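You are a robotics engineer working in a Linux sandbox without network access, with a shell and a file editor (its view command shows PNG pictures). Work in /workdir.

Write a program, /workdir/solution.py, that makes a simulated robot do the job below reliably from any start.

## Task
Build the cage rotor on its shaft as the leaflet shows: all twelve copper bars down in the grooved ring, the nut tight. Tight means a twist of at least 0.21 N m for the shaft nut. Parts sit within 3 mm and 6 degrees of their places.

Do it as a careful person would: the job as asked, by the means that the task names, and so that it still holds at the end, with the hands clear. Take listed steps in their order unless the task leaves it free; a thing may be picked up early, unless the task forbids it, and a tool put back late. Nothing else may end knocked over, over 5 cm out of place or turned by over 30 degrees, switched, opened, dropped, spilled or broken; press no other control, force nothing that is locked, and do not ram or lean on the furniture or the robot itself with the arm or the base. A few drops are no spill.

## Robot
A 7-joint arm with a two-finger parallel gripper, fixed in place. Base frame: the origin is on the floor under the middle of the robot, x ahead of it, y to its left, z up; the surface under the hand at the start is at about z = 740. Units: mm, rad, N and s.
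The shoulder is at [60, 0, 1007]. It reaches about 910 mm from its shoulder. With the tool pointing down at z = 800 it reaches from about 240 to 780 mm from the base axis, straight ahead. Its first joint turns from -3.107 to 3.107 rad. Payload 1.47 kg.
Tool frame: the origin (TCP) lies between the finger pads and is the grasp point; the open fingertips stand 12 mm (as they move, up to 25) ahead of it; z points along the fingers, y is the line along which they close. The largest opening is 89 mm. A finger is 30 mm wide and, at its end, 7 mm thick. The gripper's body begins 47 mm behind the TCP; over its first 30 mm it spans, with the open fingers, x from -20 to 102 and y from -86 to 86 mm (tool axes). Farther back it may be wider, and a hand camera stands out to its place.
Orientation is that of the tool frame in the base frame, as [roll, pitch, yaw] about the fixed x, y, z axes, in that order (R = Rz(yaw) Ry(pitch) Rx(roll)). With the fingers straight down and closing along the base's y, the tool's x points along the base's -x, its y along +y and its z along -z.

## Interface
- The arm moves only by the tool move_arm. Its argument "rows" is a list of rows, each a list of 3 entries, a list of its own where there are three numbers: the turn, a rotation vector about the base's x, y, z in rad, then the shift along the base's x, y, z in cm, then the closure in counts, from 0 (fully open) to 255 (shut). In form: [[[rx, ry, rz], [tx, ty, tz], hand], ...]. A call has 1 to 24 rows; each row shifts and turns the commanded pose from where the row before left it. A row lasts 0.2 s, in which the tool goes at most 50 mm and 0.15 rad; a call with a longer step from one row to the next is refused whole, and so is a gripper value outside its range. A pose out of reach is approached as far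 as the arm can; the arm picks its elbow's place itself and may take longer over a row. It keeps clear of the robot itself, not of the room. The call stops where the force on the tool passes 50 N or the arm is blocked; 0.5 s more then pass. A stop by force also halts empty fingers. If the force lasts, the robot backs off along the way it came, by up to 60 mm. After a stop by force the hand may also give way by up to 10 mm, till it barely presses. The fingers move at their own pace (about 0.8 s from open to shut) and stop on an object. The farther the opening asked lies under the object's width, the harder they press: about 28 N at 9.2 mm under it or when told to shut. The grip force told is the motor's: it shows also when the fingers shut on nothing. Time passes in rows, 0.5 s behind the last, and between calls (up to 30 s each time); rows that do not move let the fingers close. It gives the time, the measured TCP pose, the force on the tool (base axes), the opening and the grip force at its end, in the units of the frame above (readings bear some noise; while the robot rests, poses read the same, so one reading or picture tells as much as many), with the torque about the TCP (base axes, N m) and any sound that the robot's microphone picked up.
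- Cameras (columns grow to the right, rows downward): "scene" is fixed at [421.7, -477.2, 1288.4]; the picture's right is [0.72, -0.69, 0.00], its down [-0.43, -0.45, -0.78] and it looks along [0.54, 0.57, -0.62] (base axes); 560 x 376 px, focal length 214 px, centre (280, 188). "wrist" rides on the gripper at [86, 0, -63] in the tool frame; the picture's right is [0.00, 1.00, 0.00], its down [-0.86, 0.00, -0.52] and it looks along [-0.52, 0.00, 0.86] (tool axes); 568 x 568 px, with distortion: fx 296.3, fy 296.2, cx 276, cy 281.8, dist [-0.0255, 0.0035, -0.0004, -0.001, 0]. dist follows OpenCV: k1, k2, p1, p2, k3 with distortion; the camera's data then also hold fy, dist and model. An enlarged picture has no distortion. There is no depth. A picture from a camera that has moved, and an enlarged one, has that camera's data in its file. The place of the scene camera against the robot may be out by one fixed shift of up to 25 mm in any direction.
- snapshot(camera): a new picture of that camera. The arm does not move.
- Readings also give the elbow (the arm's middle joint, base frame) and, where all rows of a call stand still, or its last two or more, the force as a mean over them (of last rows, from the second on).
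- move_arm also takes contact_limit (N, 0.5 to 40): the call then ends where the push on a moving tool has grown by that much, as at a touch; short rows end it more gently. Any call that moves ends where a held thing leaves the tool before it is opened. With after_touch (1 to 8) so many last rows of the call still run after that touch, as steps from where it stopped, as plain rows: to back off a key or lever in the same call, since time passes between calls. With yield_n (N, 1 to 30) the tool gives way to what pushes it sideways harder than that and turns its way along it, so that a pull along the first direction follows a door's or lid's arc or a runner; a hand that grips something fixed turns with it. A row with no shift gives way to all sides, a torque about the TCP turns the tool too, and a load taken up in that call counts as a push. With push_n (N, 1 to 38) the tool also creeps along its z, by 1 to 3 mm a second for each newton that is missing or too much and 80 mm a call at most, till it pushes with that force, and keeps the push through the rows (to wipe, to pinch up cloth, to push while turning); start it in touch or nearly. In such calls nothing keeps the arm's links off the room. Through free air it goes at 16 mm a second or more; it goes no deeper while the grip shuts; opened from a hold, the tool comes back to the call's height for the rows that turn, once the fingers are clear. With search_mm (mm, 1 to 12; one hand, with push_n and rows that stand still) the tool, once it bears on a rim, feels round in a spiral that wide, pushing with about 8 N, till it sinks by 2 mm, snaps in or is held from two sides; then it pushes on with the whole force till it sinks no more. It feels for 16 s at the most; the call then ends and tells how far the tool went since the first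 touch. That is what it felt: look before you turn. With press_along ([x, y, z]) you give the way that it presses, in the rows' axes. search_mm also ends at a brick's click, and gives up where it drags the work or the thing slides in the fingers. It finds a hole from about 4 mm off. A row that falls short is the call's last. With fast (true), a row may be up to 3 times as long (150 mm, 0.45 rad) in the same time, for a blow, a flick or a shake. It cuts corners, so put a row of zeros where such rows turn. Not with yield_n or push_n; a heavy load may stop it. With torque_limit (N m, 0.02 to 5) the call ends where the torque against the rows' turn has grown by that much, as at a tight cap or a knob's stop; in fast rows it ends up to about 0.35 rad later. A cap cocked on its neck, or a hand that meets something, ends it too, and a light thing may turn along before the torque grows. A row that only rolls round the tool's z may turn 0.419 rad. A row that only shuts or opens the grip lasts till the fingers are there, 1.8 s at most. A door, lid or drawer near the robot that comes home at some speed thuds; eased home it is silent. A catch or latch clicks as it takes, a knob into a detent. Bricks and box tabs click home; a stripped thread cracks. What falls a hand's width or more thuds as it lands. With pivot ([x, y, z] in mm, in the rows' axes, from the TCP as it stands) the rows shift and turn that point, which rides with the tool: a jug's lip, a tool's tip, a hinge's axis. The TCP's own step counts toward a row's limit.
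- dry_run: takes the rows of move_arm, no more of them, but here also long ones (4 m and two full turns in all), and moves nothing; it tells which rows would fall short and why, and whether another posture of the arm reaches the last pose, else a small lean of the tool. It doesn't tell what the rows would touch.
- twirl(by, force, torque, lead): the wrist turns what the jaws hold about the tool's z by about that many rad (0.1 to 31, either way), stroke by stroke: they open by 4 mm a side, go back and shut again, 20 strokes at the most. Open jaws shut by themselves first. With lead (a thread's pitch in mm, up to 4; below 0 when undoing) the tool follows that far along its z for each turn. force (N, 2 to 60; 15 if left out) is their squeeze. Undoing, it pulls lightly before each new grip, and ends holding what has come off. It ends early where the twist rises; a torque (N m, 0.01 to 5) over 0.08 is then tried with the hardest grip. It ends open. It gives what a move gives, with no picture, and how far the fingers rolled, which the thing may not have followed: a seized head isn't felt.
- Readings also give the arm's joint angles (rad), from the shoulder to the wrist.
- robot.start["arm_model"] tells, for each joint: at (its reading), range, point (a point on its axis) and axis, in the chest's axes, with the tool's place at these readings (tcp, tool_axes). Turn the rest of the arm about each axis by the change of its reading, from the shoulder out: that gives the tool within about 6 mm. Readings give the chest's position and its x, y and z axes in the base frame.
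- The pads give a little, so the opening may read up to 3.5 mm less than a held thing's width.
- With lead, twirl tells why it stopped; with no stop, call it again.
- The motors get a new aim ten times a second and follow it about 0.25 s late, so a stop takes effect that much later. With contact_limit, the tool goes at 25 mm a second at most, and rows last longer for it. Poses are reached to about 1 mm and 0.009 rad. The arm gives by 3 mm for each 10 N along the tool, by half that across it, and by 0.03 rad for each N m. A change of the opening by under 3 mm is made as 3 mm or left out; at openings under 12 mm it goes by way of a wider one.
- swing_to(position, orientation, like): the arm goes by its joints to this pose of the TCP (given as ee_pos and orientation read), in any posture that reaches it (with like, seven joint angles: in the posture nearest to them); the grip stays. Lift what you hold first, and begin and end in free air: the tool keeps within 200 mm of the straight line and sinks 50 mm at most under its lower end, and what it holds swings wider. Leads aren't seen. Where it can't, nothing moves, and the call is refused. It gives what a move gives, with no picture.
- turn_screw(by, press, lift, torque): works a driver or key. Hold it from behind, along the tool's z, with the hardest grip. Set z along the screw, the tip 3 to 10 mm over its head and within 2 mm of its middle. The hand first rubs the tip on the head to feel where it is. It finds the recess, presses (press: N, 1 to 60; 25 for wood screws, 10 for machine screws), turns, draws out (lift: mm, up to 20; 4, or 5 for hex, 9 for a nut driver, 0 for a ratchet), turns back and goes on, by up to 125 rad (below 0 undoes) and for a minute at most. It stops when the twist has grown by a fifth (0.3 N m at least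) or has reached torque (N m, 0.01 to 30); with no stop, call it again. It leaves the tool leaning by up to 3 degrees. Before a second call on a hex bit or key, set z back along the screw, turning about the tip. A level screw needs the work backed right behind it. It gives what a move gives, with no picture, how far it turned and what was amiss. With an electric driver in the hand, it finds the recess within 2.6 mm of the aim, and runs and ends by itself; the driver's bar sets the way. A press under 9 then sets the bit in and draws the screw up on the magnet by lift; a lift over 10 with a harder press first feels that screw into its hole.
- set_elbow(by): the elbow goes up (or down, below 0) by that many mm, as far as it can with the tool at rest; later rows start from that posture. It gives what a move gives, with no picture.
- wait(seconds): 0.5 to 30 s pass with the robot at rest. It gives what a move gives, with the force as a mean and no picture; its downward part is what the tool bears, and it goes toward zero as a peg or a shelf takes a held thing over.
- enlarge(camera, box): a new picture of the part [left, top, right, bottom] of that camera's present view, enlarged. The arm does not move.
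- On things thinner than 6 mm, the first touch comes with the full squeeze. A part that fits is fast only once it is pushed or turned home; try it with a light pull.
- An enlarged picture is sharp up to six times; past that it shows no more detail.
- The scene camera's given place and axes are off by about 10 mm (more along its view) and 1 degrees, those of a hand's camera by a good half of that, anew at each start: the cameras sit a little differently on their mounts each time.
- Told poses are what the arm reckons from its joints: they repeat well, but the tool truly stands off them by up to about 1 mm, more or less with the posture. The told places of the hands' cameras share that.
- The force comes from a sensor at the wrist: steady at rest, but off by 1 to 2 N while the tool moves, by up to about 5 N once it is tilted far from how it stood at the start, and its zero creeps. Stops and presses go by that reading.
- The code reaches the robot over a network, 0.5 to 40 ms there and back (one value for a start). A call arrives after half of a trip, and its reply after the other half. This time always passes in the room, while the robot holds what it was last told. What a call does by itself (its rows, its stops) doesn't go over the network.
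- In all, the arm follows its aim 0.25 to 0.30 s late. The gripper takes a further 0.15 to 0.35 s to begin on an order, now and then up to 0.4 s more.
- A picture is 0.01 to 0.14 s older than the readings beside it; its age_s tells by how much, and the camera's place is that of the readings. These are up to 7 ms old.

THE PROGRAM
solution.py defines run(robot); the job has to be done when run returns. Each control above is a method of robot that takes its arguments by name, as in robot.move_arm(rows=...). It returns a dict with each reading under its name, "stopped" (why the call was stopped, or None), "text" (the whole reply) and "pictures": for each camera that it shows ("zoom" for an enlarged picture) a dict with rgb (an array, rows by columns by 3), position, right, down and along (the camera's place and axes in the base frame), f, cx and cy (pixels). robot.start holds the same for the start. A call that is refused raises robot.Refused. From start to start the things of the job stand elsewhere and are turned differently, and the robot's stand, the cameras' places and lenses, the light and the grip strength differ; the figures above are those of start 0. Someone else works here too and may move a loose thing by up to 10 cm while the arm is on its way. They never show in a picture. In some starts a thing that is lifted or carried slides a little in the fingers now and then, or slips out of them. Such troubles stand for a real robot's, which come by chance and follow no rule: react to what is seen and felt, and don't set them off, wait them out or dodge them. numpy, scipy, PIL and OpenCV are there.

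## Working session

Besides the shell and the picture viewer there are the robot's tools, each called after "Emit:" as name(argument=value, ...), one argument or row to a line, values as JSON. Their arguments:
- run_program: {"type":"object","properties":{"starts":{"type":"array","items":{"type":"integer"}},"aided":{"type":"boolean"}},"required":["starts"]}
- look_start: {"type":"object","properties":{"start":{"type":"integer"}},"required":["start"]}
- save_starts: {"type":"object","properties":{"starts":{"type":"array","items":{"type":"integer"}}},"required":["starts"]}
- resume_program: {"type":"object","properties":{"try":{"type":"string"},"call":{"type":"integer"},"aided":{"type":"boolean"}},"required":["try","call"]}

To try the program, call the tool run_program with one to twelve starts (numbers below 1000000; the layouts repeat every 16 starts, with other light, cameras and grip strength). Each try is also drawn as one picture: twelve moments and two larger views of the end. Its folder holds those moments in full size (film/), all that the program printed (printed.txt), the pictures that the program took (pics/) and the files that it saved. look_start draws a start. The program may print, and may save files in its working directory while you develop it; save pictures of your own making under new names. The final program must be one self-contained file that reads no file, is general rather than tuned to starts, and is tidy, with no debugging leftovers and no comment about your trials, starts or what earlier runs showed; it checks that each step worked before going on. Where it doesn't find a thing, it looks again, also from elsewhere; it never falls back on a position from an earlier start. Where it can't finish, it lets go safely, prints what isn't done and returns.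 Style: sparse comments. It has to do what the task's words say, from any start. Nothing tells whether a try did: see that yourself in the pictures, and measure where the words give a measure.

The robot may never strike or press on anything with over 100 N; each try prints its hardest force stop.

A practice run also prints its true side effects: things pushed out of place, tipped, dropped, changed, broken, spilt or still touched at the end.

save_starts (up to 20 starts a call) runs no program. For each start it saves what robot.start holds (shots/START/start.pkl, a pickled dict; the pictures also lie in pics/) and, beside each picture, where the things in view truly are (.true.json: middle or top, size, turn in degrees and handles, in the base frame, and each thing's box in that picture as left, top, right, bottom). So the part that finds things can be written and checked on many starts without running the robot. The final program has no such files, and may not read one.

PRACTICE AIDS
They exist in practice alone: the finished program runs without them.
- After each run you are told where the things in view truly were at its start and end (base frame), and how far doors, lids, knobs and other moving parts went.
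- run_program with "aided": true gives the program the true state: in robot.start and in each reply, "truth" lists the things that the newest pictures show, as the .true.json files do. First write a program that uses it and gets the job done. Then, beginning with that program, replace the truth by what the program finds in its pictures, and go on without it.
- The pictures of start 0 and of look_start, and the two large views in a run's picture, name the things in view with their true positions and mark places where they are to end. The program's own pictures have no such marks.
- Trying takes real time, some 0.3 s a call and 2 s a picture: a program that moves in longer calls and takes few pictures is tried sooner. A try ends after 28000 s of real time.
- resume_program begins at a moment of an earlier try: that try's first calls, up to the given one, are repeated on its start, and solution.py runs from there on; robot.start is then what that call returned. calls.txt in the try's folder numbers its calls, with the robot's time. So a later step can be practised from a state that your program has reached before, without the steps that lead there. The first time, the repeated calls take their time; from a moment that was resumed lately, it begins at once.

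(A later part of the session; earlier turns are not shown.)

```bash
cd /workdir && cat src/c_find.py
```

```text
# ---------------------------------------------------------------- shapes
# A shape maps the eye's place, in the thing's own frame, to the curves seen from there.
# A curve is an array of points with their tangents.

def circle(radius, z, centre=(0, 0), count=48):
    a = (np.arange(count) + 0.5) * 2 * np.pi / count
    return np.c_[centre[0] + radius * np.cos(a), centre[1] + radius * np.sin(a), np.full(count, z),
                 -np.sin(a), np.cos(a), np.zeros(count)]


def line(a, b, count=16):
    a, b = np.array(a, float), np.array(b, float)
    return np.c_[np.linspace(a, b, count), np.tile((b - a) / norm(b - a), (count, 1))]


def rectangle(half_x, half_y, z):
    sides = [line([s * half_x, -0.85 * half_y, z], [s * half_x, 0.85 * half_y, z]) for s in (-1, 1)]
    return np.vstack(sides + [line([-0.85 * half_x, s * half_y, z], [0.85 * half_x, s * half_y, z]) for s in (-1, 1)])


def flanks(radius, low, high, eye, centre=(0, 0), count=8):
    """The two lines that bound a cylinder as the eye sees it."""
    toward = eye[:2] - centre
    spread = np.arccos(min(1.0, radius / max(norm(toward), 1e-6)))
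    feet = [np.r_[centre, 0] + radius * heading(bearing(toward) + s * spread) for s in (-1, 1)]
    return np.vstack([line(foot + low * Z, foot + high * Z, count) for foot in feet])


def facing(curve, eye):
    return curve[((eye - curve[:, :3])[:, :2] * curve[:, :2]).sum(1) > 0]


def unhidden(curve, eye, radius, low, high):
    """Drops the points that a cylinder on the z axis hides."""
    rays = curve[:, None, :3] + (eye - curve[:, None, :3]) * np.linspace(0.01, 0.9, 80)[:, None]
    within = (np.hypot(rays[..., 0], rays[..., 1]) < radius) & (rays[..., 2] > low) & (rays[..., 2] < high)
    return curve[~within.any(1)]


def part_shape(kind):
    """A ring about its middle; the keyway lies along x and the groove opens toward z."""
    def curves(eye):
        side = 1 if eye[2] > 0 else -1
        face = side * (kind.height / 2 - 0.8)
        found = [circle(kind.radius, face, count=72), circle(kind.bore, face)]
        if kind.hole:
            found.append(np.vstack([circle(kind.hole, face, HOLE_CIRCLE * heading(a)[:2], 12) for a in HOLE_ANGLES]))
        if kind is GROOVED and side > 0:
            found += [circle(26.4, face), circle(18.6, face)]
        if norm(eye[:2]) > kind.radius + 0.25 * abs(eye[2]):
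            found.append(np.vstack([facing(circle(kind.radius, -face), eye), flanks(kind.radius, -face, face, eye, count=4)]))
        return found
    return curves


def on_shaft(shape, pose):
    """The shape of a part at this pose, less what the shaft hides."""
    top = SHAFT_TOP - pose[2, 3]
    return lambda eye: [unhidden(curve, eye, 9.5, 0, top) for curve in shape(eye)]


def fixture_shape(eye):
    """About the foot of the shaft's axis, on the table."""
    lower = [circle(15.5, 52.9), circle(33, 42.6, count=72), rectangle(55, 65, 10.8)]
    for radius, low, high in ((10.5, 54, 141), (7, 141, 151), (32.5, 12, 42)):
        lower = [unhidden(curve, eye, radius, low, high) for curve in lower]
    return [circle(4.5, 151.1, count=32), circle(6, 149.6, count=32), *lower]


def key_shape(eye):
    """The key's outer edges and its foot, for a key along x."""
    edges = [line([10.3, y, 58], [10.3, y, 107], 24) for y in (-2, 2)]
    return [unhidden(curve, eye, 8.3, 54, 141) for curve in edges]


def rack_shape(eye):
    """About the middle of its top."""
    holes = np.vstack([circle(4, 0, hole[:2], 10) for hole in RACK_HOLES])
    return [rectangle(*RACK_HALF, -0.7), holes]


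def standing_bar_shape(length):
    """The top of a bar that stands out by that length."""
    return lambda eye: [flanks(3, 38 - length, 35, eye, count=20), circle(2, 37, count=24), circle(3, 36, count=32)]


# ---------------------------------------------------------------- fitting

SLIDE, SLIDE_TURN, MOVE, MOVE_TURN, ANY = [0, 1], [0, 1, 5], [0, 1, 2], [0, 1, 2, 5], [0, 1, 2, 3, 4, 5]


def curves_at(view, shape, pose):
    return [curve for curve in shape(carry(inverse(pose), view.eye)) if len(curve)] or [circle(1, 0)]


def placed(curve, pose):
    return carry(pose, curve[:, :3]), curve[:, 3:] @ pose[:3, :3].T


def grid(*spans, axes=np.eye(3)):
    """All twists with the given (index, reach, step) spans along the axes."""
    values = [[0.0]] * 6
    for index, reach, step in spans:
        values[index] = np.arange(-reach, reach + step / 2, step)
    return np.array(list(itertools.product(*values))) @ np.kron(np.eye(2), axes).T


def search(view, shape, pose, twists, blur):
    """The best of the poses that the twists give, judged on edges blurred by so many mm."""
    field = cv2.GaussianBlur(view.field, (0, 0), max(0.8, blur * view.scale(pose[:3, 3])))
    curves = curves_at(view, shape, pose)
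    shares = np.concatenate([np.full(len(curve), 1 / len(curve)) for curve in curves])
    points, tangents = placed(np.vstack(curves), frame(np.zeros(3), pose[:3, :3]))
    scores = []
    for batch in np.array_split(twists, len(twists) // 500 + 1):
        turns = rotation(batch[:, 3:]).transpose(0, 2, 1)
        moved = points @ turns + (pose[:3, 3] + batch[:, :3])[:, None]
        scores.append(view.agreement(moved, tangents @ turns, field) @ shares)
    return nudged(pose, twists[np.concatenate(scores).argmax()])


def spreads(view, pose, start):
    """Search widths in pixels, from start mm down to about a pixel."""
    widest = max(1.5, start * view.scale(pose[:3, 3]))
    return np.r_[np.geomspace(widest, 1.3, 10), 1.3, 1.3]


def refine(view, shape, pose, free, start=1.0, axes=np.eye(3)):
    """Draws the shape onto the edges; free lists the shifts and turns, along axes, that may change."""
    basis = np.kron(np.eye(2), axes)[:, free]
    damping = np.diag(np.array([0.05, 0.05, 0.05, 20, 20, 20])[free])
    for spread in spreads(view, pose, start):
        points, tangents = placed(np.vstack(curves_at(view, shape, pose)), pose)
        slope, offset, weight = view.edge_offsets(points, tangents, spread)
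        rows = np.c_[slope, np.cross(points - pose[:3, 3], slope)] @ basis
        step = np.linalg.solve(rows.T * weight @ rows + damping, rows.T * weight @ offset)
        pose = nudged(pose, basis @ step * 1.3)
    return pose


def support(view, shape, pose):
    """For each curve, the share of it that runs along an edge."""
    shares = []
    for curve in curves_at(view, shape, pose):
        points, tangents = placed(curve, pose)
        pixels, normal = view.normals(points, tangents)
        slack = max(1.0, 0.25 * view.scale(pose[:3, 3]))
        double = np.c_[normal[:, 0] ** 2 - normal[:, 1] ** 2, 2 * normal[:, 0] * normal[:, 1]]
        near = [(sample(view.field, pixels + s * slack * normal) * double).sum(1) for s in (-1, 0, 1)]
        shares.append(np.mean((np.max(near, axis=0) > 0.45) & view.inside(pixels)))
    return np.array(shares)


def calibrate(views, fixture):
    """Finds the fixture's pose and the camera's true seat on the hand from several views."""
    mount, sights = views[0].mount, []
    for view in views:
        pose = search(view, fixture_shape, fixture, grid((0, 30, 3), (1, 30, 3), (2, 24, 4)), 2.0)
        pose = search(view, fixture_shape, pose, grid((0, 3, 1), (1, 3, 1), (2, 6, 1.5)), 0.7)
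        pose = refine(view, fixture_shape, pose, MOVE_TURN, 1.5)
        pose = refine(view, fixture_shape, pose, ANY, 0.6)
        log('sight', pose[:3, 3], support(view, fixture_shape, pose))  #D
        if support(view, fixture_shape, pose).mean() > 0.6:
            points, tangents = placed(np.vstack(curves_at(view, fixture_shape, pose)), pose)
            sights.append((view, carry(inverse(pose), points), *view.normals(points, tangents)))
    if len(sights) < 4:
        return None
    for _ in range(6):
        rows, errors = [], []
        for view, local, pixels, normal in sights:
            points, axes = carry(fixture, local), view.pose[:3, :3]
            now = view.project(points)
            slope = np.stack([((view.project(points + 0.01 * a) - now) * normal).sum(1) / 0.01 for a in (X, Y, Z)], 1)
            rows.append(np.c_[-slope @ axes, -np.cross(points - view.eye, slope) @ axes,
                              slope[:, :2], np.cross(points - fixture[:3, 3], slope)[:, 2]])
            errors.append(((pixels - now) * normal).sum(1))
        step = np.linalg.lstsq(np.vstack(rows), np.concatenate(errors), rcond=None)[0]
        mount += step[:6]
        fixture = nudged(fixture, np.r_[step[6:8], 0, 0, 0, step[8]])
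    log('mount', mount[:3], mount[3:] * 100, 'fixture', fixture[:3, 3], bearing(fixture[:, 0]), 'rms', [round(float(np.std(e)), 2) for e in errors])  #D
    return fixture if np.std(np.concatenate(errors)) < 3 else None


def key_bearing(views, fixture):
    """The direction in which the dark key stands out from the shaft."""
    def darkness(angle):
        pose, found = upright(fixture[:3, 3], angle), []
        for view in views:
            if heading(angle) @ (view.eye - fixture[:3, 3]) > 35:
                edges = np.mean([view.agreement(*placed(c, pose)).mean() for c in curves_at(view, key_shape, pose)])
                face = view.colour(placed(line([10.3, 0, 58], [10.3, 0, 107]), pose)[0])
                found.append(edges - np.median(face[:, 2]) / np.median(view.rgb[..., 2]))
        return np.mean(found) if found else -9
    angles = np.radians(np.arange(0, 360, 3.0))
    best = angles[np.argmax([darkness(a) for a in angles])]
    log('key', np.sort([darkness(a) for a in angles])[::-1][:12])  #D
    angles = best + np.radians(np.arange(-3, 3.1, 0.5))
    return wrap(angles[np.argmax([darkness(a) for a in angles])])


# ---------------------------------------------------------------- finding

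@dataclass(eq=False)
class Thing:
    kind: Kind
    pose: np.ndarray
    score: float = 0.0
    fallen: bool = False

    @property
    def place(self):
        return self.pose[:3, 3]


def redness(rgb):
    return (rgb[..., 0] - rgb[..., 2]) / (rgb[..., 0] + rgb[..., 2] + 20)


def coppery(rgb):
    return (redness(rgb) > 0.25) & (rgb[..., 1] < 0.64 * rgb[..., 0])


def round_places(view, z):
    """Places on the plane z where the picture shows a circle of a part's size."""
    plan, valid, origin = view.plan(z)
    field = edge_field(cv2.GaussianBlur(np.sqrt(plan + 4), (0, 0), 0.6))[0] * valid[..., None]
    y, x = np.mgrid[-33:34, -33:34]
    radius, double, places = np.hypot(x, y), 2 * np.arctan2(y, x), []
    for radii, kinds in (((28.7,), (PACK, DRILLED, GROOVED)), ((13.5, 8), (NUT, COLLAR))):
        ring = sum(np.exp(-(radius - r) ** 2 / 1.5) / r for r in radii)
        score = sum(cv2.filter2D(field[..., i].astype(np.float32), -1, (ring * wave(double) / ring.sum()).astype(np.float32))
                    for i, wave in enumerate((np.cos, np.sin)))
        peaks = np.argwhere((score > 0.33) & (score == cv2.dilate(score, np.ones((25, 25)))))
        peaks = sorted(peaks, key=lambda peak: -score[tuple(peak)])[:10]
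        places += [(np.r_[origin + peak[::-1], z], kinds) for peak in peaks]
    return places


def face_colour(view, kind, pose):
    side = np.sign(carry(inverse(pose), view.eye)[2])
    radius = {PACK: 15, DRILLED: 27.5, GROOVED: 22.5}.get(kind, (kind.radius + kind.bore) / 2)
    return np.median(view.colour(placed(circle(radius, side * kind.height / 2), pose)[0]), axis=0)


def judged(view, kind, pose, shape=None):
    """The part with a score for how well the picture bears it out."""
    shares = support(view, shape or part_shape(kind), pose)
    score = shares[:4 if kind is GROOVED else 3 if kind.hole else 2]
    if (redness(face_colour(view, kind, pose)) > 0.22) != kind.copper:
        score = score * 0.5
    return Thing(kind, pose, float(score.mean() + score.min()) / 2)


def keyway_marks(view, pose):
    """For each hole of a pack, how clearly the face beside the bore shows the keyway's unevenness and outline."""
    z = PACK.height / 2
    patch = np.array([[r, y, z] for r in np.arange(9.7, 11.8, 0.25) for y in np.arange(-2.5, 2.6, 0.25)])
    sides = [line([9, y, z - 0.7], [10.6, y, z - 0.7], 8) for y in (-2.3, 2.3)]
    outline = np.vstack([*sides, line([10.6, -2.3, z - 0.7], [10.6, 2.3, z - 0.7])])
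    uneven, edges = [], []
    for turned in (pose @ upright([0, 0, 0], angle) for angle in HOLE_ANGLES):
        tones = sample(view.tones, view.project(carry(turned, patch)))
        uneven.append(np.linalg.norm(tones - np.median(tones, axis=0), axis=1).mean())
        edges.append(view.agreement(*placed(outline, turned)).mean())
    return np.log(uneven / np.median(uneven)) + 4 * np.array(edges)


def fit_flat(view, kind, place, reach=2.0):
    """Fits a part that lies flat near the place."""
    shape, pose = part_shape(kind), upright(place)
    spans = [(0, reach, 1), (1, reach, 1)] + ([(5, np.pi / 12, np.pi / 60)] if kind.hole else [])
    pose = search(view, shape, pose, grid(*spans), 0.6)
    return judged(view, kind, refine(view, shape, pose, SLIDE_TURN if kind.hole else SLIDE, 0.7))


def level_axes(tool):
    """Upright axes whose y is the line along which the fingers close."""
    return rotation((bearing(tool[:, 1]) - np.pi / 2) * Z)


def fit_held_ring(view, kind, held, threaded):
    """Fits a ring that should be at that pose in the tool's frame; slides are assumed only as far as needed."""
    expected, axes = view.tool @ held, level_axes(view.tool)
    shape, best = on_shaft(part_shape(kind), expected) if threaded else part_shape(kind), Thing(kind, expected, -1)
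    usual = ANY if kind.hole else ANY[:5] if kind is GROOVED else [1, 2]
    for more, spans in (([], []), ([4], [(2, 16, 1), (4, 0.5, 0.025)]), ([0, 4], [(0, 12, 1.5), (2, 15, 1.5), (4, 0.5, 0.05)])):
        pose = search(view, shape, expected, grid(*spans, axes=axes), 0.7)
        for start in (1.0, 0.4):
            pose = refine(view, shape, pose, sorted({*usual, *more}), start, axes)
        shares = support(view, shape, pose)[:3]
        score = (shares.mean() + shares.min()) / 2
        if DEBUG: log('   held', more, shares, (inverse(view.tool) @ pose)[:3, 3] - held[:3, 3])  #D
        if score > best.score + 0.08:
            best = Thing(kind, pose, score)
        if best.score > 0.8:
            break
    return best


def foot_in_sight(view, pose):
    """The point on the held bar's line that the camera sees where its foot is, and how clear that end is."""
    heights, window = np.arange(-80, 15, 0.2), np.r_[np.ones(40), -np.ones(40)] / 40
    front = bearing(carry(inverse(pose), view.eye))
    lines = [3 * heading(front + aside) + np.outer(heights, Z) for aside in (-0.5, 0, 0.5)]
    copper = np.clip(5 * redness(view.colour(carry(pose, lines))).max(0) - 0.5, 0, 1)
    contrast = np.convolve(copper, window, 'valid')
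    return carry(pose, (heights[contrast.argmax() + 40] - 0.3) * Z), contrast.max()


def swung_to(foot, pose, tool):
    """The held bar with its foot at that place, as it still passes between the pads."""
    grip = carry(pose, carry(inverse(pose) @ tool, 14 * Z)[2] * Z)
    axes = rotation(swing(pose[:3, 2], grip - foot)) @ pose[:3, :3]
    return frame(foot + 37 * axes[:, 2], axes)


def fit_held_bar(view, held):
    """The end of the copper gives the line of sight to the foot; the top shows how far along it the foot is."""
    expected, axes = view.tool @ held, view.tool[:3, :3]
    foot, contrast = foot_in_sight(view, expected)
    ray = unit(foot - view.eye)
    field = cv2.GaussianBlur(view.field, (0, 0), 0.3 * view.scale(carry(expected, 37 * Z)))
    aside = -0.12 * carry(inverse(view.tool), view.eye)[1] * axes[:, 1]

    def copper(points):
        red, green, _ = view.colour(points + aside).T
        return np.clip((red - green) / (red + green + 10), 0.06, 0.2).mean()

    def match(depth):
        pose = swung_to(foot + depth * ray, expected, view.tool)
        points, tangents = placed(circle(2, 37, count=24), pose)
        across = abs(tangents @ axes[:, 1])
        back = -heading(bearing(carry(inverse(pose), view.eye)))
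        shank, beyond = np.outer(np.linspace(26, 37, 12), Z), 37 * Z + np.outer(np.linspace(3, 12, 12), back)
        risen = max(0, (pose - expected)[:3, 3] @ expected[:3, 2])
        return (view.agreement(points, tangents, field) @ across / across.sum() - 0.003 * abs(depth) - 0.03 * risen
                + 5 * (copper(carry(pose, shank)) - copper(carry(pose, beyond))))

    depth = max(np.arange(-45, 45, 0.3), key=match)
    if DEBUG: log('   depth', depth, contrast, match(depth), match(0))  #D
    pose = swung_to(foot + depth * ray, expected, view.tool)
    pose = refine(view, lambda eye: [flanks(3, -35, -15, eye, count=30)], pose, [1], 0.4, axes)
    off_centre = carry(inverse(view.tool), pose[:3, 3])[1]
    return Thing(BAR, frame((np.clip(off_centre, -0.6, 0.6) - off_centre) * axes[:, 1]) @ pose, contrast)


def fit_standing_bar(view, top, floor, spans):
    """Fits an upright bar whose top lies within the spans of the given one; their x points toward the eye."""
    axes = rotation(bearing(view.eye - top) * Z)
    pose = search(view, standing_bar_shape(10), upright(top - 37 * Z), grid(*spans, axes=axes), 0.3)
    shape = standing_bar_shape(max(6, pose[2, 3] + 37 - floor))
    pose = refine(view, shape, pose, [span[0] for span in spans], 0.4, axes)
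    shares = support(view, shape, pose)
    copper = redness(np.median(view.colour(carry(pose, np.outer(np.linspace(28, 37, 10), Z))), axis=0)) > 0.2
    return Thing(BAR, pose, shares.mean() * (1 if copper else 0.5))


def hole_turns(kind):
    return [(5, np.pi / 12, np.pi / 45)] if kind.hole else []


def fit_on_shaft(view, kind, seated, reach):
    """Fits a ring that sits squarely on the shaft, up to that far over its seat."""
    twists = grid((2, reach / 2 + 1.5, 0.5), *hole_turns(kind))
    pose = search(view, on_shaft(part_shape(kind), seated), nudged(seated, np.r_[reach / 2 * Z, 0, 0, 0]), twists, 0.5)
    shape = on_shaft(part_shape(kind), pose)
    return judged(view, kind, refine(view, shape, pose, MOVE_TURN if kind.hole else MOVE, 0.8), shape)


def fit_askew(view, kind, seated, reach):
    """Fits a ring that hangs on the shaft in any way, up to that far over its seat."""
    play, shape = kind.bore - 6, on_shaft(part_shape(kind), seated)
    twists = grid((2, reach / 2 + 1.5, 1), (0, play, max(1, play / 5)), (1, play, max(1, play / 5)))
    pose = search(view, lambda eye: shape(eye)[:2], nudged(seated, np.r_[reach / 2 * Z, 0, 0, 0]), twists, 1.0)
    shape = on_shaft(part_shape(kind), pose)
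    pose = refine(view, lambda eye: shape(eye)[:2], pose, ANY[:5], 2.0)
    pose = search(view, shape, pose, grid(*hole_turns(kind)), 0.5)
    return judged(view, kind, refine(view, shape, pose, ANY if kind.hole else ANY[:5], 0.8), shape)


def stands_in(views, hole):
    """Whether a bar stands in that hole of the rack."""
    marks = []
    for view in views:
        points = hole + np.outer(np.linspace(15, 48, 12), Z)
        if view.inside(view.project(points), 15).all():
            shifts = grid((0, 3, 1), (1, 3, 1))[:, :3]
            marks.append(max(coppery(view.colour(points + shift)).mean() for shift in shifts))
    if DEBUG: log('   stands', np.array(marks))  #D
    return bool(marks) and np.mean(marks) > 0.6


def flat_parts(view, level=TABLE):
    """The parts that lie flat on the level."""
    found = []
    for place, kinds in round_places(view, level + 12):
        pixel = view.project(place)
        fits = [fit_flat(view, kind, view.on_plane(pixel, level + kind.height - 0.8)[0] - (kind.height / 2 - 0.8) * Z, 1)
                for kind in kinds]
        if kinds[0] is NUT:
            fits = [max(fits, key=lambda fit: small_part_match(view, fit))]
        found.append(max(fits, key=lambda fit: fit.score))
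        if DEBUG: log('   cand', place, [(f.kind.name[:5], round(f.score, 2), face_colour(view, f.kind, f.pose).round()) for f in fits])  #D
    return distinct([thing for thing in found if thing.score > 0.6])


def small_part_match(view, thing):
    """Tells the nut from the collar, by their sizes and the bright face of the nut."""
    shape = part_shape(thing.kind)
    edges = np.mean([view.agreement(*placed(c, thing.pose)).mean() for c in curves_at(view, shape, thing.pose)[:2]])
    around = np.median(view.colour(placed(circle(24, -thing.kind.height / 2), thing.pose)[0]), axis=0)
    shine = np.log((face_colour(view, thing.kind, thing.pose)[1] + 5) / (0.6 * around[1] + 5))
    return edges + 0.3 * np.clip(shine, -1, 1) * (1 if thing.kind is NUT else -1)


def distinct(things):
    kept = []
    for thing in sorted(things, key=lambda t: -t.score - t.kind.radius / 50):
        if all(norm((thing.place - other.place)[:2]) > 0.8 * (thing.kind.radius + other.kind.radius) for other in kept):
            kept.append(thing)
    return kept


def patches(mask, origin, least, most):
    """Middle and direction of the long side of each patch of a fitting area."""
    mask = cv2.morphologyEx(mask.astype(np.uint8), cv2.MORPH_CLOSE, np.ones((5, 5)))
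    mask = cv2.morphologyEx(mask, cv2.MORPH_OPEN, np.ones((9, 9)))
    for contour in cv2.findContours(mask, cv2.RETR_EXTERNAL, cv2.CHAIN_APPROX_SIMPLE)[0]:
        middle, (width, height), angle = cv2.minAreaRect(contour)
        if least < width * height < most:
            yield origin + middle, np.radians(angle + (90 if height > width else 0))


def best_of(view, shape, guesses, twists, least):
    found = []
    for pose in guesses:
        pose = search(view, shape, pose, twists, 2.0)
        pose = refine(view, shape, refine(view, shape, pose, SLIDE_TURN, 2.5), MOVE_TURN, 1.0)
        found.append((support(view, shape, pose).mean(), pose))
        if DEBUG: log('   patch', pose[:3, 3], bearing(pose[:, 0]), support(view, shape, pose))  #D
    return [entry for entry in found if entry[0] > least]


def fixtures_in(view):
    plan, valid, origin = view.plan(PLATE_TOP)
    red, green, blue = plan.transpose(2, 0, 1)
    mask = valid & (green > 1.12 * red + 2) & (green > 1.02 * blue)
    guesses = [upright(np.r_[middle, TABLE], angle + turn)
               for middle, angle in patches(mask, origin, 8000, 24000) for turn in (0, np.pi / 2)]
    return best_of(view, fixture_shape, guesses, grid((0, 15, 3), (1, 15, 3), (5, 0.1, 0.05)), 0.6)


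def racks_in(view):
    plan, valid, origin = view.plan(RACK_TOP)
    mask = valid & (redness(plan) > 0.15) & (plan[..., 1] > 0.6 * plan[..., 0])
    guesses = [upright(np.r_[middle, RACK_TOP], angle) for middle, angle in patches(mask, origin, 9000, 32000)]
    return best_of(view, rack_shape, guesses, grid((0, 21, 3), (1, 21, 3), (5, 0.2, 0.04)), 0.5)


def bare_table(views):
    """A map of the SPOTS that show the blue table in one of the views."""
    bare = np.zeros(SPOTS.shape[:2], bool)
    for view in views:
        pixels = view.project(SPOTS)
        rgb = sample(view.rgb, pixels)
        blue = (redness(rgb) < -0.08) & (rgb[..., 2] > 1.08 * rgb[..., 1])
        bare |= view.inside(pixels) & blue & (rgb[..., 2] > 0.45 * np.median(view.rgb[..., 2]))
    labels = cv2.connectedComponents(cv2.morphologyEx(bare.astype(np.uint8), cv2.MORPH_OPEN, np.ones((3, 3))))[1]
    table = labels == np.bincount(labels[labels > 0], minlength=2).argmax()
    return cv2.morphologyEx(table.astype(np.uint8), cv2.MORPH_CLOSE, np.ones((3, 3))) > 0


def leaflet_in(views, shaft):
    """The frame at the middle of the leaflet's foot, x pointing into it, and half its width."""
    size = np.array([460, 1000])
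    origin = shaft[:2] + [60, -500]
    x, y = np.meshgrid(np.arange(0, size[0], 2.0), np.arange(0, size[1], 2.0))
    points = np.dstack([x + origin[0], y + origin[1], np.full(x.shape, TABLE)])
    paper = np.full(x.shape, np.nan)
    for view in views:
        pixels = view.project(points)
        seen = view.inside(pixels) & (pixels[..., 1] < view.centre[1])
        paper = np.fmin(paper, np.where(seen, redness(sample(view.rgb, pixels)) > -0.08, np.nan))
    paper = np.nan_to_num(paper, nan=0.5).astype(np.float32)
    along, best = np.arange(-480, 480, 4.0), (0, None)
    for angle, depth in itertools.product(np.arange(-0.4, 0.41, 0.02), np.arange(120, 360, 4.0)):
        foot = shaft[:2] + [depth, 0] + along[:, None] * heading(angle + np.pi / 2)[:2]
        behind, before = (sample(paper, (foot + d * heading(angle)[:2] - origin) / 2) for d in (5, -5))
        runs = np.convolve(behind - before, np.ones(85) / 85, 'same')
        if runs.max() > best[0]:
            best = runs.max(), upright(np.r_[foot[runs.argmax()], TABLE], angle)
    log('leaflet', best[0], best[1][:3, 3], bearing(best[1][:, 0]))  #D
    return best[1] if best[0] > 0.5 else None


# ---------------------------------------------------------------- fallen parts

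def has_colour(rgb, kind):
    """Steel is told from the blue table, the green plate and the wooden rack by being grey or dark."""
    if kind.copper:
        return coppery(rgb)
    hue, (red, green, blue) = redness(rgb), rgb.transpose(2, 0, 1)
    table = np.median(rgb[hue <= np.median(hue)], axis=0)
    grey = (hue > 0.5 * min(redness(table), -0.2)) & (hue < 0.13) & (green < 1.08 * np.maximum(red, blue) + 2)
    grey &= (green < 1.15 * table[1]) | (kind is NUT)
    grey |= rgb.max(2) < 0.22 * table[2]
    return cv2.morphologyEx(grey.astype(np.uint8), cv2.MORPH_OPEN, np.ones((5, 5))) > 0


def strange_patches(view, kind, known):
    """A map of the patches that have the kind's colour and size and that nothing known explains, and their middles."""
    coloured = has_colour(cv2.GaussianBlur(view.rgb, (0, 0), 1.0), kind) & ~fingers_in(view)
    rows, columns = np.nonzero(coloured[::3, ::3])
    strange = np.zeros_like(coloured[::3, ::3], np.uint8)
    strange[rows, columns] = ~known(view.eye, view.on_plane(3 * np.c_[columns, rows], TABLE))
    side, whole = 2 * kind.radius * kind.height, np.pi * kind.radius ** 2
    _, labels, stats, middles = cv2.connectedComponentsWithStats(cv2.dilate(strange, np.ones((3, 3))))
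    places = view.on_plane(3 * middles, TABLE + 8)
    areas = 9 * np.bincount(labels[strange > 0], minlength=len(places)) / np.array([view.scale(p) for p in places]) ** 2
    pieces = (areas < 4 * (side + whole)) & (areas > 0)
    kept = np.kron(pieces[labels] & (strange > 0), np.ones((3, 3)))[1:, 1:]
    kept = np.pad(kept, ((0, 1), (0, 1)))[:coloured.shape[0], :coloured.shape[1]]
    return (coloured * (0.3 + 0.7 * kept)).astype(np.float32), list(places[pieces & (areas > 0.25 * side)])


def fallen_shape(kind):
    """The outline of a part as seen from its +x and +z sides, and points within it."""
    radius, half, step = kind.radius - 0.3, kind.height / 2 - 0.4, (kind.radius + kind.height) / 12
    around, along = max(4, int(2 * np.pi * radius / step)), max(2, int(kind.height / step))
    far = circle(radius, -half, count=around)
    outline = [circle(radius, half, count=around), far[far[:, 0] > 0], flanks(kind.radius, -half, half, 1e4 * X, count=along)]
    if kind is BAR:
        return np.vstack(outline), np.outer(np.linspace(-36, 36, 24), Z)
    outline.append(circle(kind.bore, half, count=int(around * kind.bore / kind.radius)))
    return np.vstack(outline), circle(kind.radius - 3, 0, count=24)[:, :3]


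def fit_fallen(views, maps, kind, near):
    """Fits a part in any attitude to several views, by a random search that narrows down."""
    random, (outline, within) = np.random.default_rng(0), fallen_shape(kind)

    def turns_to(view, places, axes):
        toward = view.eye - places
        z = axes * np.sign((axes * toward).sum(1, keepdims=True))
        y = unit(np.cross(z, toward))
        return np.stack([np.cross(y, z), y, z], axis=1)

    def judge(view, colours, blur, places, axes):
        colours, field = (cv2.GaussianBlur(image, (0, 0), blur * view.scale(near)) for image in (colours, view.field))
        turns = turns_to(view, places, axes)
        edges = view.agreement(places[:, None] + outline[:, :3] @ turns, outline[:, 3:] @ turns, field)
        return edges.mean(1), sample(colours, view.project(places[:, None] + within @ turns)).mean(1)

    places = np.r_[near[:2], TABLE] + random.uniform([-100, -100, 0], [100, 100, 100], (8000, 3))
    axes = unit(random.normal(size=places.shape))
    for blur in np.geomspace(9, 0.35, 22):
        depth = kind.radius * np.hypot(axes[:, 0], axes[:, 1]) + kind.height / 2 * abs(axes[:, 2])
        places[:, 2] = np.maximum(places[:, 2], TABLE + depth - 1)
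        edges, colours = np.stack([judge(view, colours, blur, places, axes) for view, colours in zip(views, maps)], axis=1)
        parents = np.tile(np.argsort(-(2 * edges + colours).mean(0))[:150], 16)
        noise = blur * random.lognormal(size=(len(parents), 1)) * random.normal(size=(2, len(parents), 3))
        noise[:, :150] = 0
        noise[1, -600:] *= 100
        places, axes = places[parents] + 0.7 * noise[0], unit(axes[parents] + noise[1] / max(kind.radius, kind.height / 2))
    poses = [frame(places[0], turns_to(view, places[:1], axes[:1])[0].T) for view in views]
    score = np.mean([support(view, lambda eye: [outline], pose) for view, pose in zip(views, poses)])
    colour = np.median(colours[:, parents[0]])
    log('fallen', kind.name, places[0], axes[0], 'support', score, 'colour', colour)  #D
    pose = frame(places[0], rotation(swing(Z, axes[0] * np.sign(axes[0, 2]))))
    return Thing(kind, pose, score * (colour > 0.4), fallen=True)


DEBUG = False  #D
#D
#D
```

```bash
cd /workdir && cat src/d_arm.py src/e_room.py
```

```text
# ---------------------------------------------------------------- arm

OPEN = 88.8
LEVERS = np.array([1, 1, 1, 50, 50, 50])
HOME, HOME_JOINTS = stance([430, 0, 1100], 0), np.array([0, -0.36, 0, 2.02, 0, 1.48, 0])


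def finger_tip(opening):
    """How far the fingertips stand ahead of the TCP; the fingers swing on 55 mm links."""
    return np.sqrt(55.0 ** 2 - (opening / 2 - 8.9) ** 2) - 30.0


def closure_for(opening):
    return int(np.clip(round((OPEN - opening) / 0.35), 0, 255))


def spare_reach(q):
    """How far the wrist is from the arm's full stretch."""
    along = frame_of(q)[:3, 2]
    flange = q[:3] - 247 * along - SHOULDER
    axial = flange @ along
    return 650 - np.hypot(norm(flange - axial * along) - 76, axial)


def spare_roll(q):
    return 2.85 - 0.6 * norm(q[4:]) - abs(q[3] - azimuth(q))


def reachable(q, spare=8.0):
    flange = carry(frame_of(q), -247 * Z)
    return spare_reach(q) >= spare and spare_roll(q) >= 0 and norm((flange - SHOULDER)[:2]) > 210 + 70 * norm(q[4:]) ** 2


def pulled_in(q):
    while spare_reach(q) < 8 and norm(q[:2] - SHOULDER[:2]) > 250:
        q = shifted(q, -3 * heading(azimuth(q)))
    return q


def stepped(corners, step, turn):
    """The stances after the first along the corners, at most a step and a turn apart."""
    way = []
    for a, b in zip(corners, corners[1:]):
        count = int(np.ceil(max(norm((b - a)[:3]) / step, (abs(b[3] - a[3]) + norm((b - a)[4:])) / turn) - 1e-6))
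        way += [a + (b - a) * (i + 1) / count for i in range(count)]
    return way


class Arm:
    def __init__(self, robot):
        self.robot = robot
        self.closure = 0
        self.mount = np.zeros(6)
        self.lens = robot.start['pictures']['wrist']
        self.model = robot.start['arm_model']
        self.camera = inverse(self.tool_at(self.model['at'])) @ told_frame(self.lens)
        self.calls = 0  #D
        self.settle(robot.start)

    def settle(self, reply):
        """Takes the measured pose as the aim, as after any call that ended on its own."""
        self.reply = reply
        joints = reply['joint angles']
        self.aim = stance_of(self.tool, azimuth(self.tool[:3, 3]) - joints[6])

    @property
    def tool(self):
        return frame(self.reply['ee_pos'], Rotation.from_euler('xyz', self.reply['orientation']).as_matrix())

    @property
    def opening(self):
        return self.reply['opening']

    @property
    def force(self):
        return np.array(self.reply['force'])

    def move(self, *goals, step=45.0, turn=0.145, rest=0, **options):
        """Goes through the stances; tells whether the last one was reached."""
        path = [self.aim, *stepped([self.aim, *goals], step, turn)]
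        path += path[-1:] * (rest if len(path) > 1 else max(rest, 1))
        for first in range(0, len(path) - 1, 24):
            piece = path[first:first + 25]
            frames = [frame_of(q) for q in piece]
            rows = [[turn_of(b[:3, :3] @ a[:3, :3].T).tolist(), ((b - a)[:3, 3] / 10).tolist(), self.closure]
                    for a, b in zip(frames, frames[1:])]
            self.reply, self.aim = self.robot.move_arm(rows=rows, **options), piece[-1]
            error = inverse(frames[-1]) @ self.tool
            self.calls += 1  #D
            log(f"  #{self.calls} t{self.reply['time']:.0f} mv", self.aim, 'err', self.tool[:3, 3] - self.aim[:3], 'J', np.array(self.reply['joint angles']).round(1), 'F', self.force, 'op', self.opening, self.reply['finger_force'], *[l[:130] for l in self.reply['text'].split('\n') if l.split(':')[0] not in ('time', 'ee_pos', 'orientation', 'force', 'moment', 'opening', 'finger_force', 'joint angles', 'elbow', 'chest position', 'chest axes', 'mean force') and not l.startswith('joints allow')])  #D
            if self.reply['stopped'] or norm(error[:3, 3]) > 8 or norm(turn_of(error[:3, :3])) > 0.06:
                self.settle(self.reply)
                if "row's line" in (self.reply['stopped'] or ''):
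                    self.aim = min(stepped(piece, 0.1, 0.002) + piece[:1], key=lambda q: norm((q - self.aim) * LEVERS))
                return False
        return True

    def grip(self, opening):
        self.closure = closure_for(opening)
        self.move(rest=1)

    @property
    def wound_up(self):
        """Whether the upper arm or the forearm has drifted far round its own axis."""
        joints = self.reply['joint angles']
        return abs(joints[2]) > 0.8 or abs(joints[4]) > 1.2

    def tool_at(self, joints):
        model, pose = self.model, frame(SHOULDER[2] * Z)
        for point, axis, turn in zip(model['point'], model['axis'], np.subtract(joints, model['at'])):
            pose = pose @ frame(point, rotation(np.multiply(axis, turn))) @ inverse(frame(point))
        return pose @ frame(model['tcp'], np.transpose(model['tool_axes']))

    def swing(self, joints):
        pose = self.tool_at(joints)
        angles = Rotation.from_matrix(pose[:3, :3]).as_euler('xyz')
        self.calls += 1  #D
        self.settle(self.robot.swing_to(position=pose[:3, 3].tolist(), orientation=angles.tolist(), like=joints.tolist()))
        log(f'  #{self.calls} swing', self.aim, self.reply['joint angles'])  #D

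    def home(self):
        try:
            self.swing(HOME_JOINTS)
        except self.robot.Refused:
            for joints in np.linspace(self.reply['joint angles'], HOME_JOINTS, 7)[1:]:
                self.swing(joints)

    def picture(self, box=(0.4, 0.4, 0.6, 0.6)):
        """An undistorted part of the hand camera's view; its data also tell exactly where the tool stands."""
        rows, columns = self.lens['rgb'].shape[:2]
        box = np.round(np.multiply(box, [columns, rows, columns, rows])).astype(int).tolist()
        view = View(self.robot.enlarge(camera='wrist', box=box)['pictures']['zoom'], self.mount)
        view.tool, view.opening = view.told @ inverse(self.camera), self.opening
        drift = stance_of(view.tool, self.aim[3]) - self.aim  #D
        self.aim = stance_of(view.tool, self.aim[3])
        self.calls += 1  #D
        view.number = self.calls  #D
        log(f'  #{self.calls} pic drift', drift * [1, 1, 1, 100, 100, 100])  #D
        return view

    def look(self, points, margin):
        """A picture that takes in the points, with a margin round each."""
        camera = mounted(self.tool @ self.camera, self.mount)
        seen = carry(inverse(camera), np.reshape(points, (-1, 3)))
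        depth = np.maximum(seen[:, 2:], 30)
        size = np.array(self.lens['rgb'].shape[1::-1])
        middle = (seen[:, :2] / depth * self.lens['f'] + [self.lens['cx'], self.lens['cy']]) / size
        extra = margin * np.linalg.norm(seen, axis=1, keepdims=True) / depth ** 2 * self.lens['f'] / size
        low, high = (middle - extra).min(0), (middle + extra).max(0)
        half = np.clip((high - low).max() / 2, 1 / 12, 0.5)
        centre = np.clip((low + high) / 2, half, 1 - half)
        return self.picture(np.r_[centre - half, centre + half])


# ---------------------------------------------------------------- room for the hand

def block(*spans, step=10):
    axes = [np.linspace(low, high, int((high - low) / step) + 2) for low, high in spans]
    return np.stack(np.meshgrid(*axes), axis=-1).reshape(-1, 3)


def finger_points(opening):
    """Points that fill each finger, in the tool's frame."""
    half, tip = opening / 2, finger_tip(opening)
    finger = np.vstack([block((-15, 15), (half, half + 7), (tip - 14, tip)),
                        block((-15, 15), (half, half + 13), (tip - 32, tip - 14)),
                        block((-17, 17), (half, half + 24), (tip - 48, tip - 32)),
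                        block((-19, 19), (half, 58 + 0.65 * half), (-65, tip - 55))])
    return [finger, finger * [1, -1, 1]]


def hand_points(opening):
    body = [block((-20, 20), (-50, 50), (-55, -47)), block((-35, 35), (-52, 52), (-95, -80)),
            block((-62, -30), (-22, 22), (-95, -77)), block((35, 70), (-15, 15), (-95, -85)),
            block((70, 102), (-22, 22), (-85, -47)), block((-62, 50), (-55, 55), (-150, -145))]
    return np.vstack(finger_points(opening) + body)


def closing_points(opening, width):
    """The open hand, and the room that its pads sweep as they shut on that width."""
    swept = block((-15, 15), (width / 2 + 1, opening / 2), (finger_tip(width) - 1, finger_tip(width)), step=4)
    return np.vstack([hand_points(opening), swept, swept * [1, -1, 1]])


def fingers_in(view):
    """The part of the picture that the fingers cover."""
    mask = np.zeros(view.rgb.shape[:2], np.uint8)
    for finger in finger_points(view.opening):
        pixels = view.project(carry(view.tool, finger[finger[:, 2] > -50] * [1.2, 1, 1] + 3 * Z))
        cv2.fillConvexPoly(mask, cv2.convexHull(pixels.astype(np.int32)), 1)
    return cv2.dilate(mask, np.ones((15, 15))) > 0


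def part_points(kind):
    heights = np.linspace(-kind.height / 2, kind.height / 2, int(kind.height / 10) + 2)
    return np.vstack([circle(r, z, count=int(r / 1.5) + 3)[:, :3] for z in heights for r in (kind.radius, kind.bore / 2)])


def outside(side, top):
    return np.where((side > 0) & (top > 0), np.hypot(side, top), np.maximum(side, top))


def from_post(points, middle, radius, top):
    return outside(np.linalg.norm(points[..., :2] - middle[:2], axis=-1) - radius, points[..., 2] - top)


def from_box(points, pose, half, top):
    local = np.abs(carry(inverse(pose), points)[..., :2]) - half
    return outside(outside(local[..., 0], local[..., 1]), points[..., 2] - top)


def from_thing(points, thing):
    local = carry(inverse(thing.pose), points)
    return outside(np.hypot(local[..., 0], local[..., 1]) - thing.kind.radius, abs(local[..., 2]) - thing.kind.height / 2)


class Bench:
    """What is known to stand on the table."""

    def __init__(self):
        self.fixture = self.rack = self.leaflet = None
        self.bare = self.outline = None
        self.rotor_top = CHUCK_TOP
        self.loose = []
        self.stock = set()
        self.refuted = []
        self.balked = []
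        self.doubt = False

    @property
    def shaft(self):
        return self.fixture[:3, 3] * [1, 1, 0]

    def rack_hole(self, index):
        return carry(self.rack, RACK_HOLES[index])

    def lying(self, kind):
        return [thing for thing in self.loose if thing.kind is kind]

    def count(self, kind):
        return len(self.lying(kind)) + len(self.stock) * (kind is BAR)

    def unrefuted(self, kind, place):
        """Whether no close look has yet missed such a part at that place."""
        return all(other is not kind or norm((place - there)[:2]) > 6 for other, there in self.refuted)

    def balks_at(self, q):
        """How many grasps like this one have failed."""
        return sum(norm((q - other) * LEVERS) < 12 for other in self.balked)

    def map_table(self, views):
        self.bare = bare_table(views)
        known = [] if self.outline is None else self.outline.points[self.outline.vertices]
        self.outline = ConvexHull([*known, *carry(self.fixture, BOLTS)[:, :2], *SPOTS[self.bare, :2]])

    def is_free(self, place, radius):
        """Whether the table was seen bare round the place, which lies near the fixture."""
        offset = place[:2] - self.shaft[:2]
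        return offset[0] > -200 and abs(offset[1]) < 400 and self.bare[np.linalg.norm(SPOTS - place, axis=2) < radius].all()

    def headroom(self, points):
        """How far the points have to be raised to clear the shaft and the rotor."""
        radii = np.linalg.norm((points - self.shaft)[:, :2], axis=1)
        floor = np.select([radii < 8.5, radii < 10, radii < 31], [SHAFT_TOP + 3, THREAD_TOP + 1, self.rotor_top + 2], CHUCK_TOP)
        return (floor - points[:, 2]).max()

    def from_leaflet(self, points):
        local = carry(inverse(self.leaflet), points)
        return outside(0.3 * local[..., 2] - 0.95 * local[..., 0], np.maximum(abs(local[..., 1]) - 215, local[..., 2] - 320))

    def from_rotor(self, points):
        posts = (8.5, SHAFT_TOP), (33, CHUCK_TOP), (29, self.rotor_top)
        return np.min([from_post(points, self.shaft, radius, top) for radius, top in posts], axis=0)

    def behind_rotor(self, place, eye):
        return self.from_rotor(np.linspace(place, eye, 120)).min() < 0

    def from_parts(self, points, but=None):
        gaps = [from_post(points, bolt, 8, PLATE_TOP + 6) for bolt in carry(self.fixture, BOLTS)]
        gaps += [from_thing(points, thing) for thing in self.loose if thing is not but]
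        gaps += [from_post(points, self.rack_hole(i), 3, TABLE + 80) for i in self.stock if i != but]
        return np.min(gaps, axis=0)

    def distance(self, points, but=None):
        """The least distance from the points to anything but the table and the thing or rack hole named."""
        gaps = [self.from_rotor(points)]
        if self.leaflet is not None:
            gaps.append(self.from_leaflet(points))
        low = points[points[..., 2] < TABLE + 130]
        if len(low):
            gaps += [self.from_parts(low, but), from_box(low, self.fixture, (55, 65), PLATE_TOP)]
            if self.rack is not None:
                gaps.append(from_box(low, self.rack, RACK_HALF, RACK_TOP))
        return min(gap.min() for gap in gaps)

    def explains(self, eye, spots):
        """For spots on the table, whether the line of sight to them meets a known thing or passes the table's edge."""
        heights = np.r_[np.arange(2, 82, 4), np.arange(85, 152, 6)]
        rays = spots[:, None] + (eye - spots)[:, None] * (heights / (eye[2] - TABLE))[:, None]
        gaps = np.minimum(self.from_rotor(rays).min(1) - 1, self.from_parts(rays[:, :20]).min(1))
        gaps = np.minimum(gaps, -(np.c_[spots[:, :2], np.ones(len(spots))] @ self.outline.equations.T).max(1) - 6)
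        return (gaps if self.leaflet is None else np.minimum(gaps, self.from_leaflet(spots))) < 3

    def room(self, q, points, but=None):
        return self.distance(carry(frame_of(q), points), but)

    def route(self, start, goal, points):
        """The lowest way from one stance to another that keeps the points clear."""
        ends = [min(18, self.room(q, points)) - 1 for q in (start, goal)]
        hang = max(q[2] - carry(frame_of(q), points)[:, 2].min() for q in (start, goal))
        options = []
        for height in np.arange(TABLE + 88 + hang, 1200, 20):
            over = [np.r_[q[:2], max(q[2], height), q[3:]] for q in (start, goal)]
            way = [start, *(pulled_in(q) for q in stepped([start, *over, goal], 45, 0.145)[:-1]), goal]
            spare = []
            for q in stepped(way, 15, 0.1):
                away = [norm((q - end)[:2]) for end in (start, goal)]
                spare.append(self.room(q, points) - min(27, *np.add(ends, 0.5 * np.array(away))))
            options.append((min(spare, default=0), -height, way[1:]))
            if options[-1][0] >= 0:
                break
        return max(options, key=lambda option: option[0] + 0.01 * option[1], default=(0, 0, [goal]))[2]
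```

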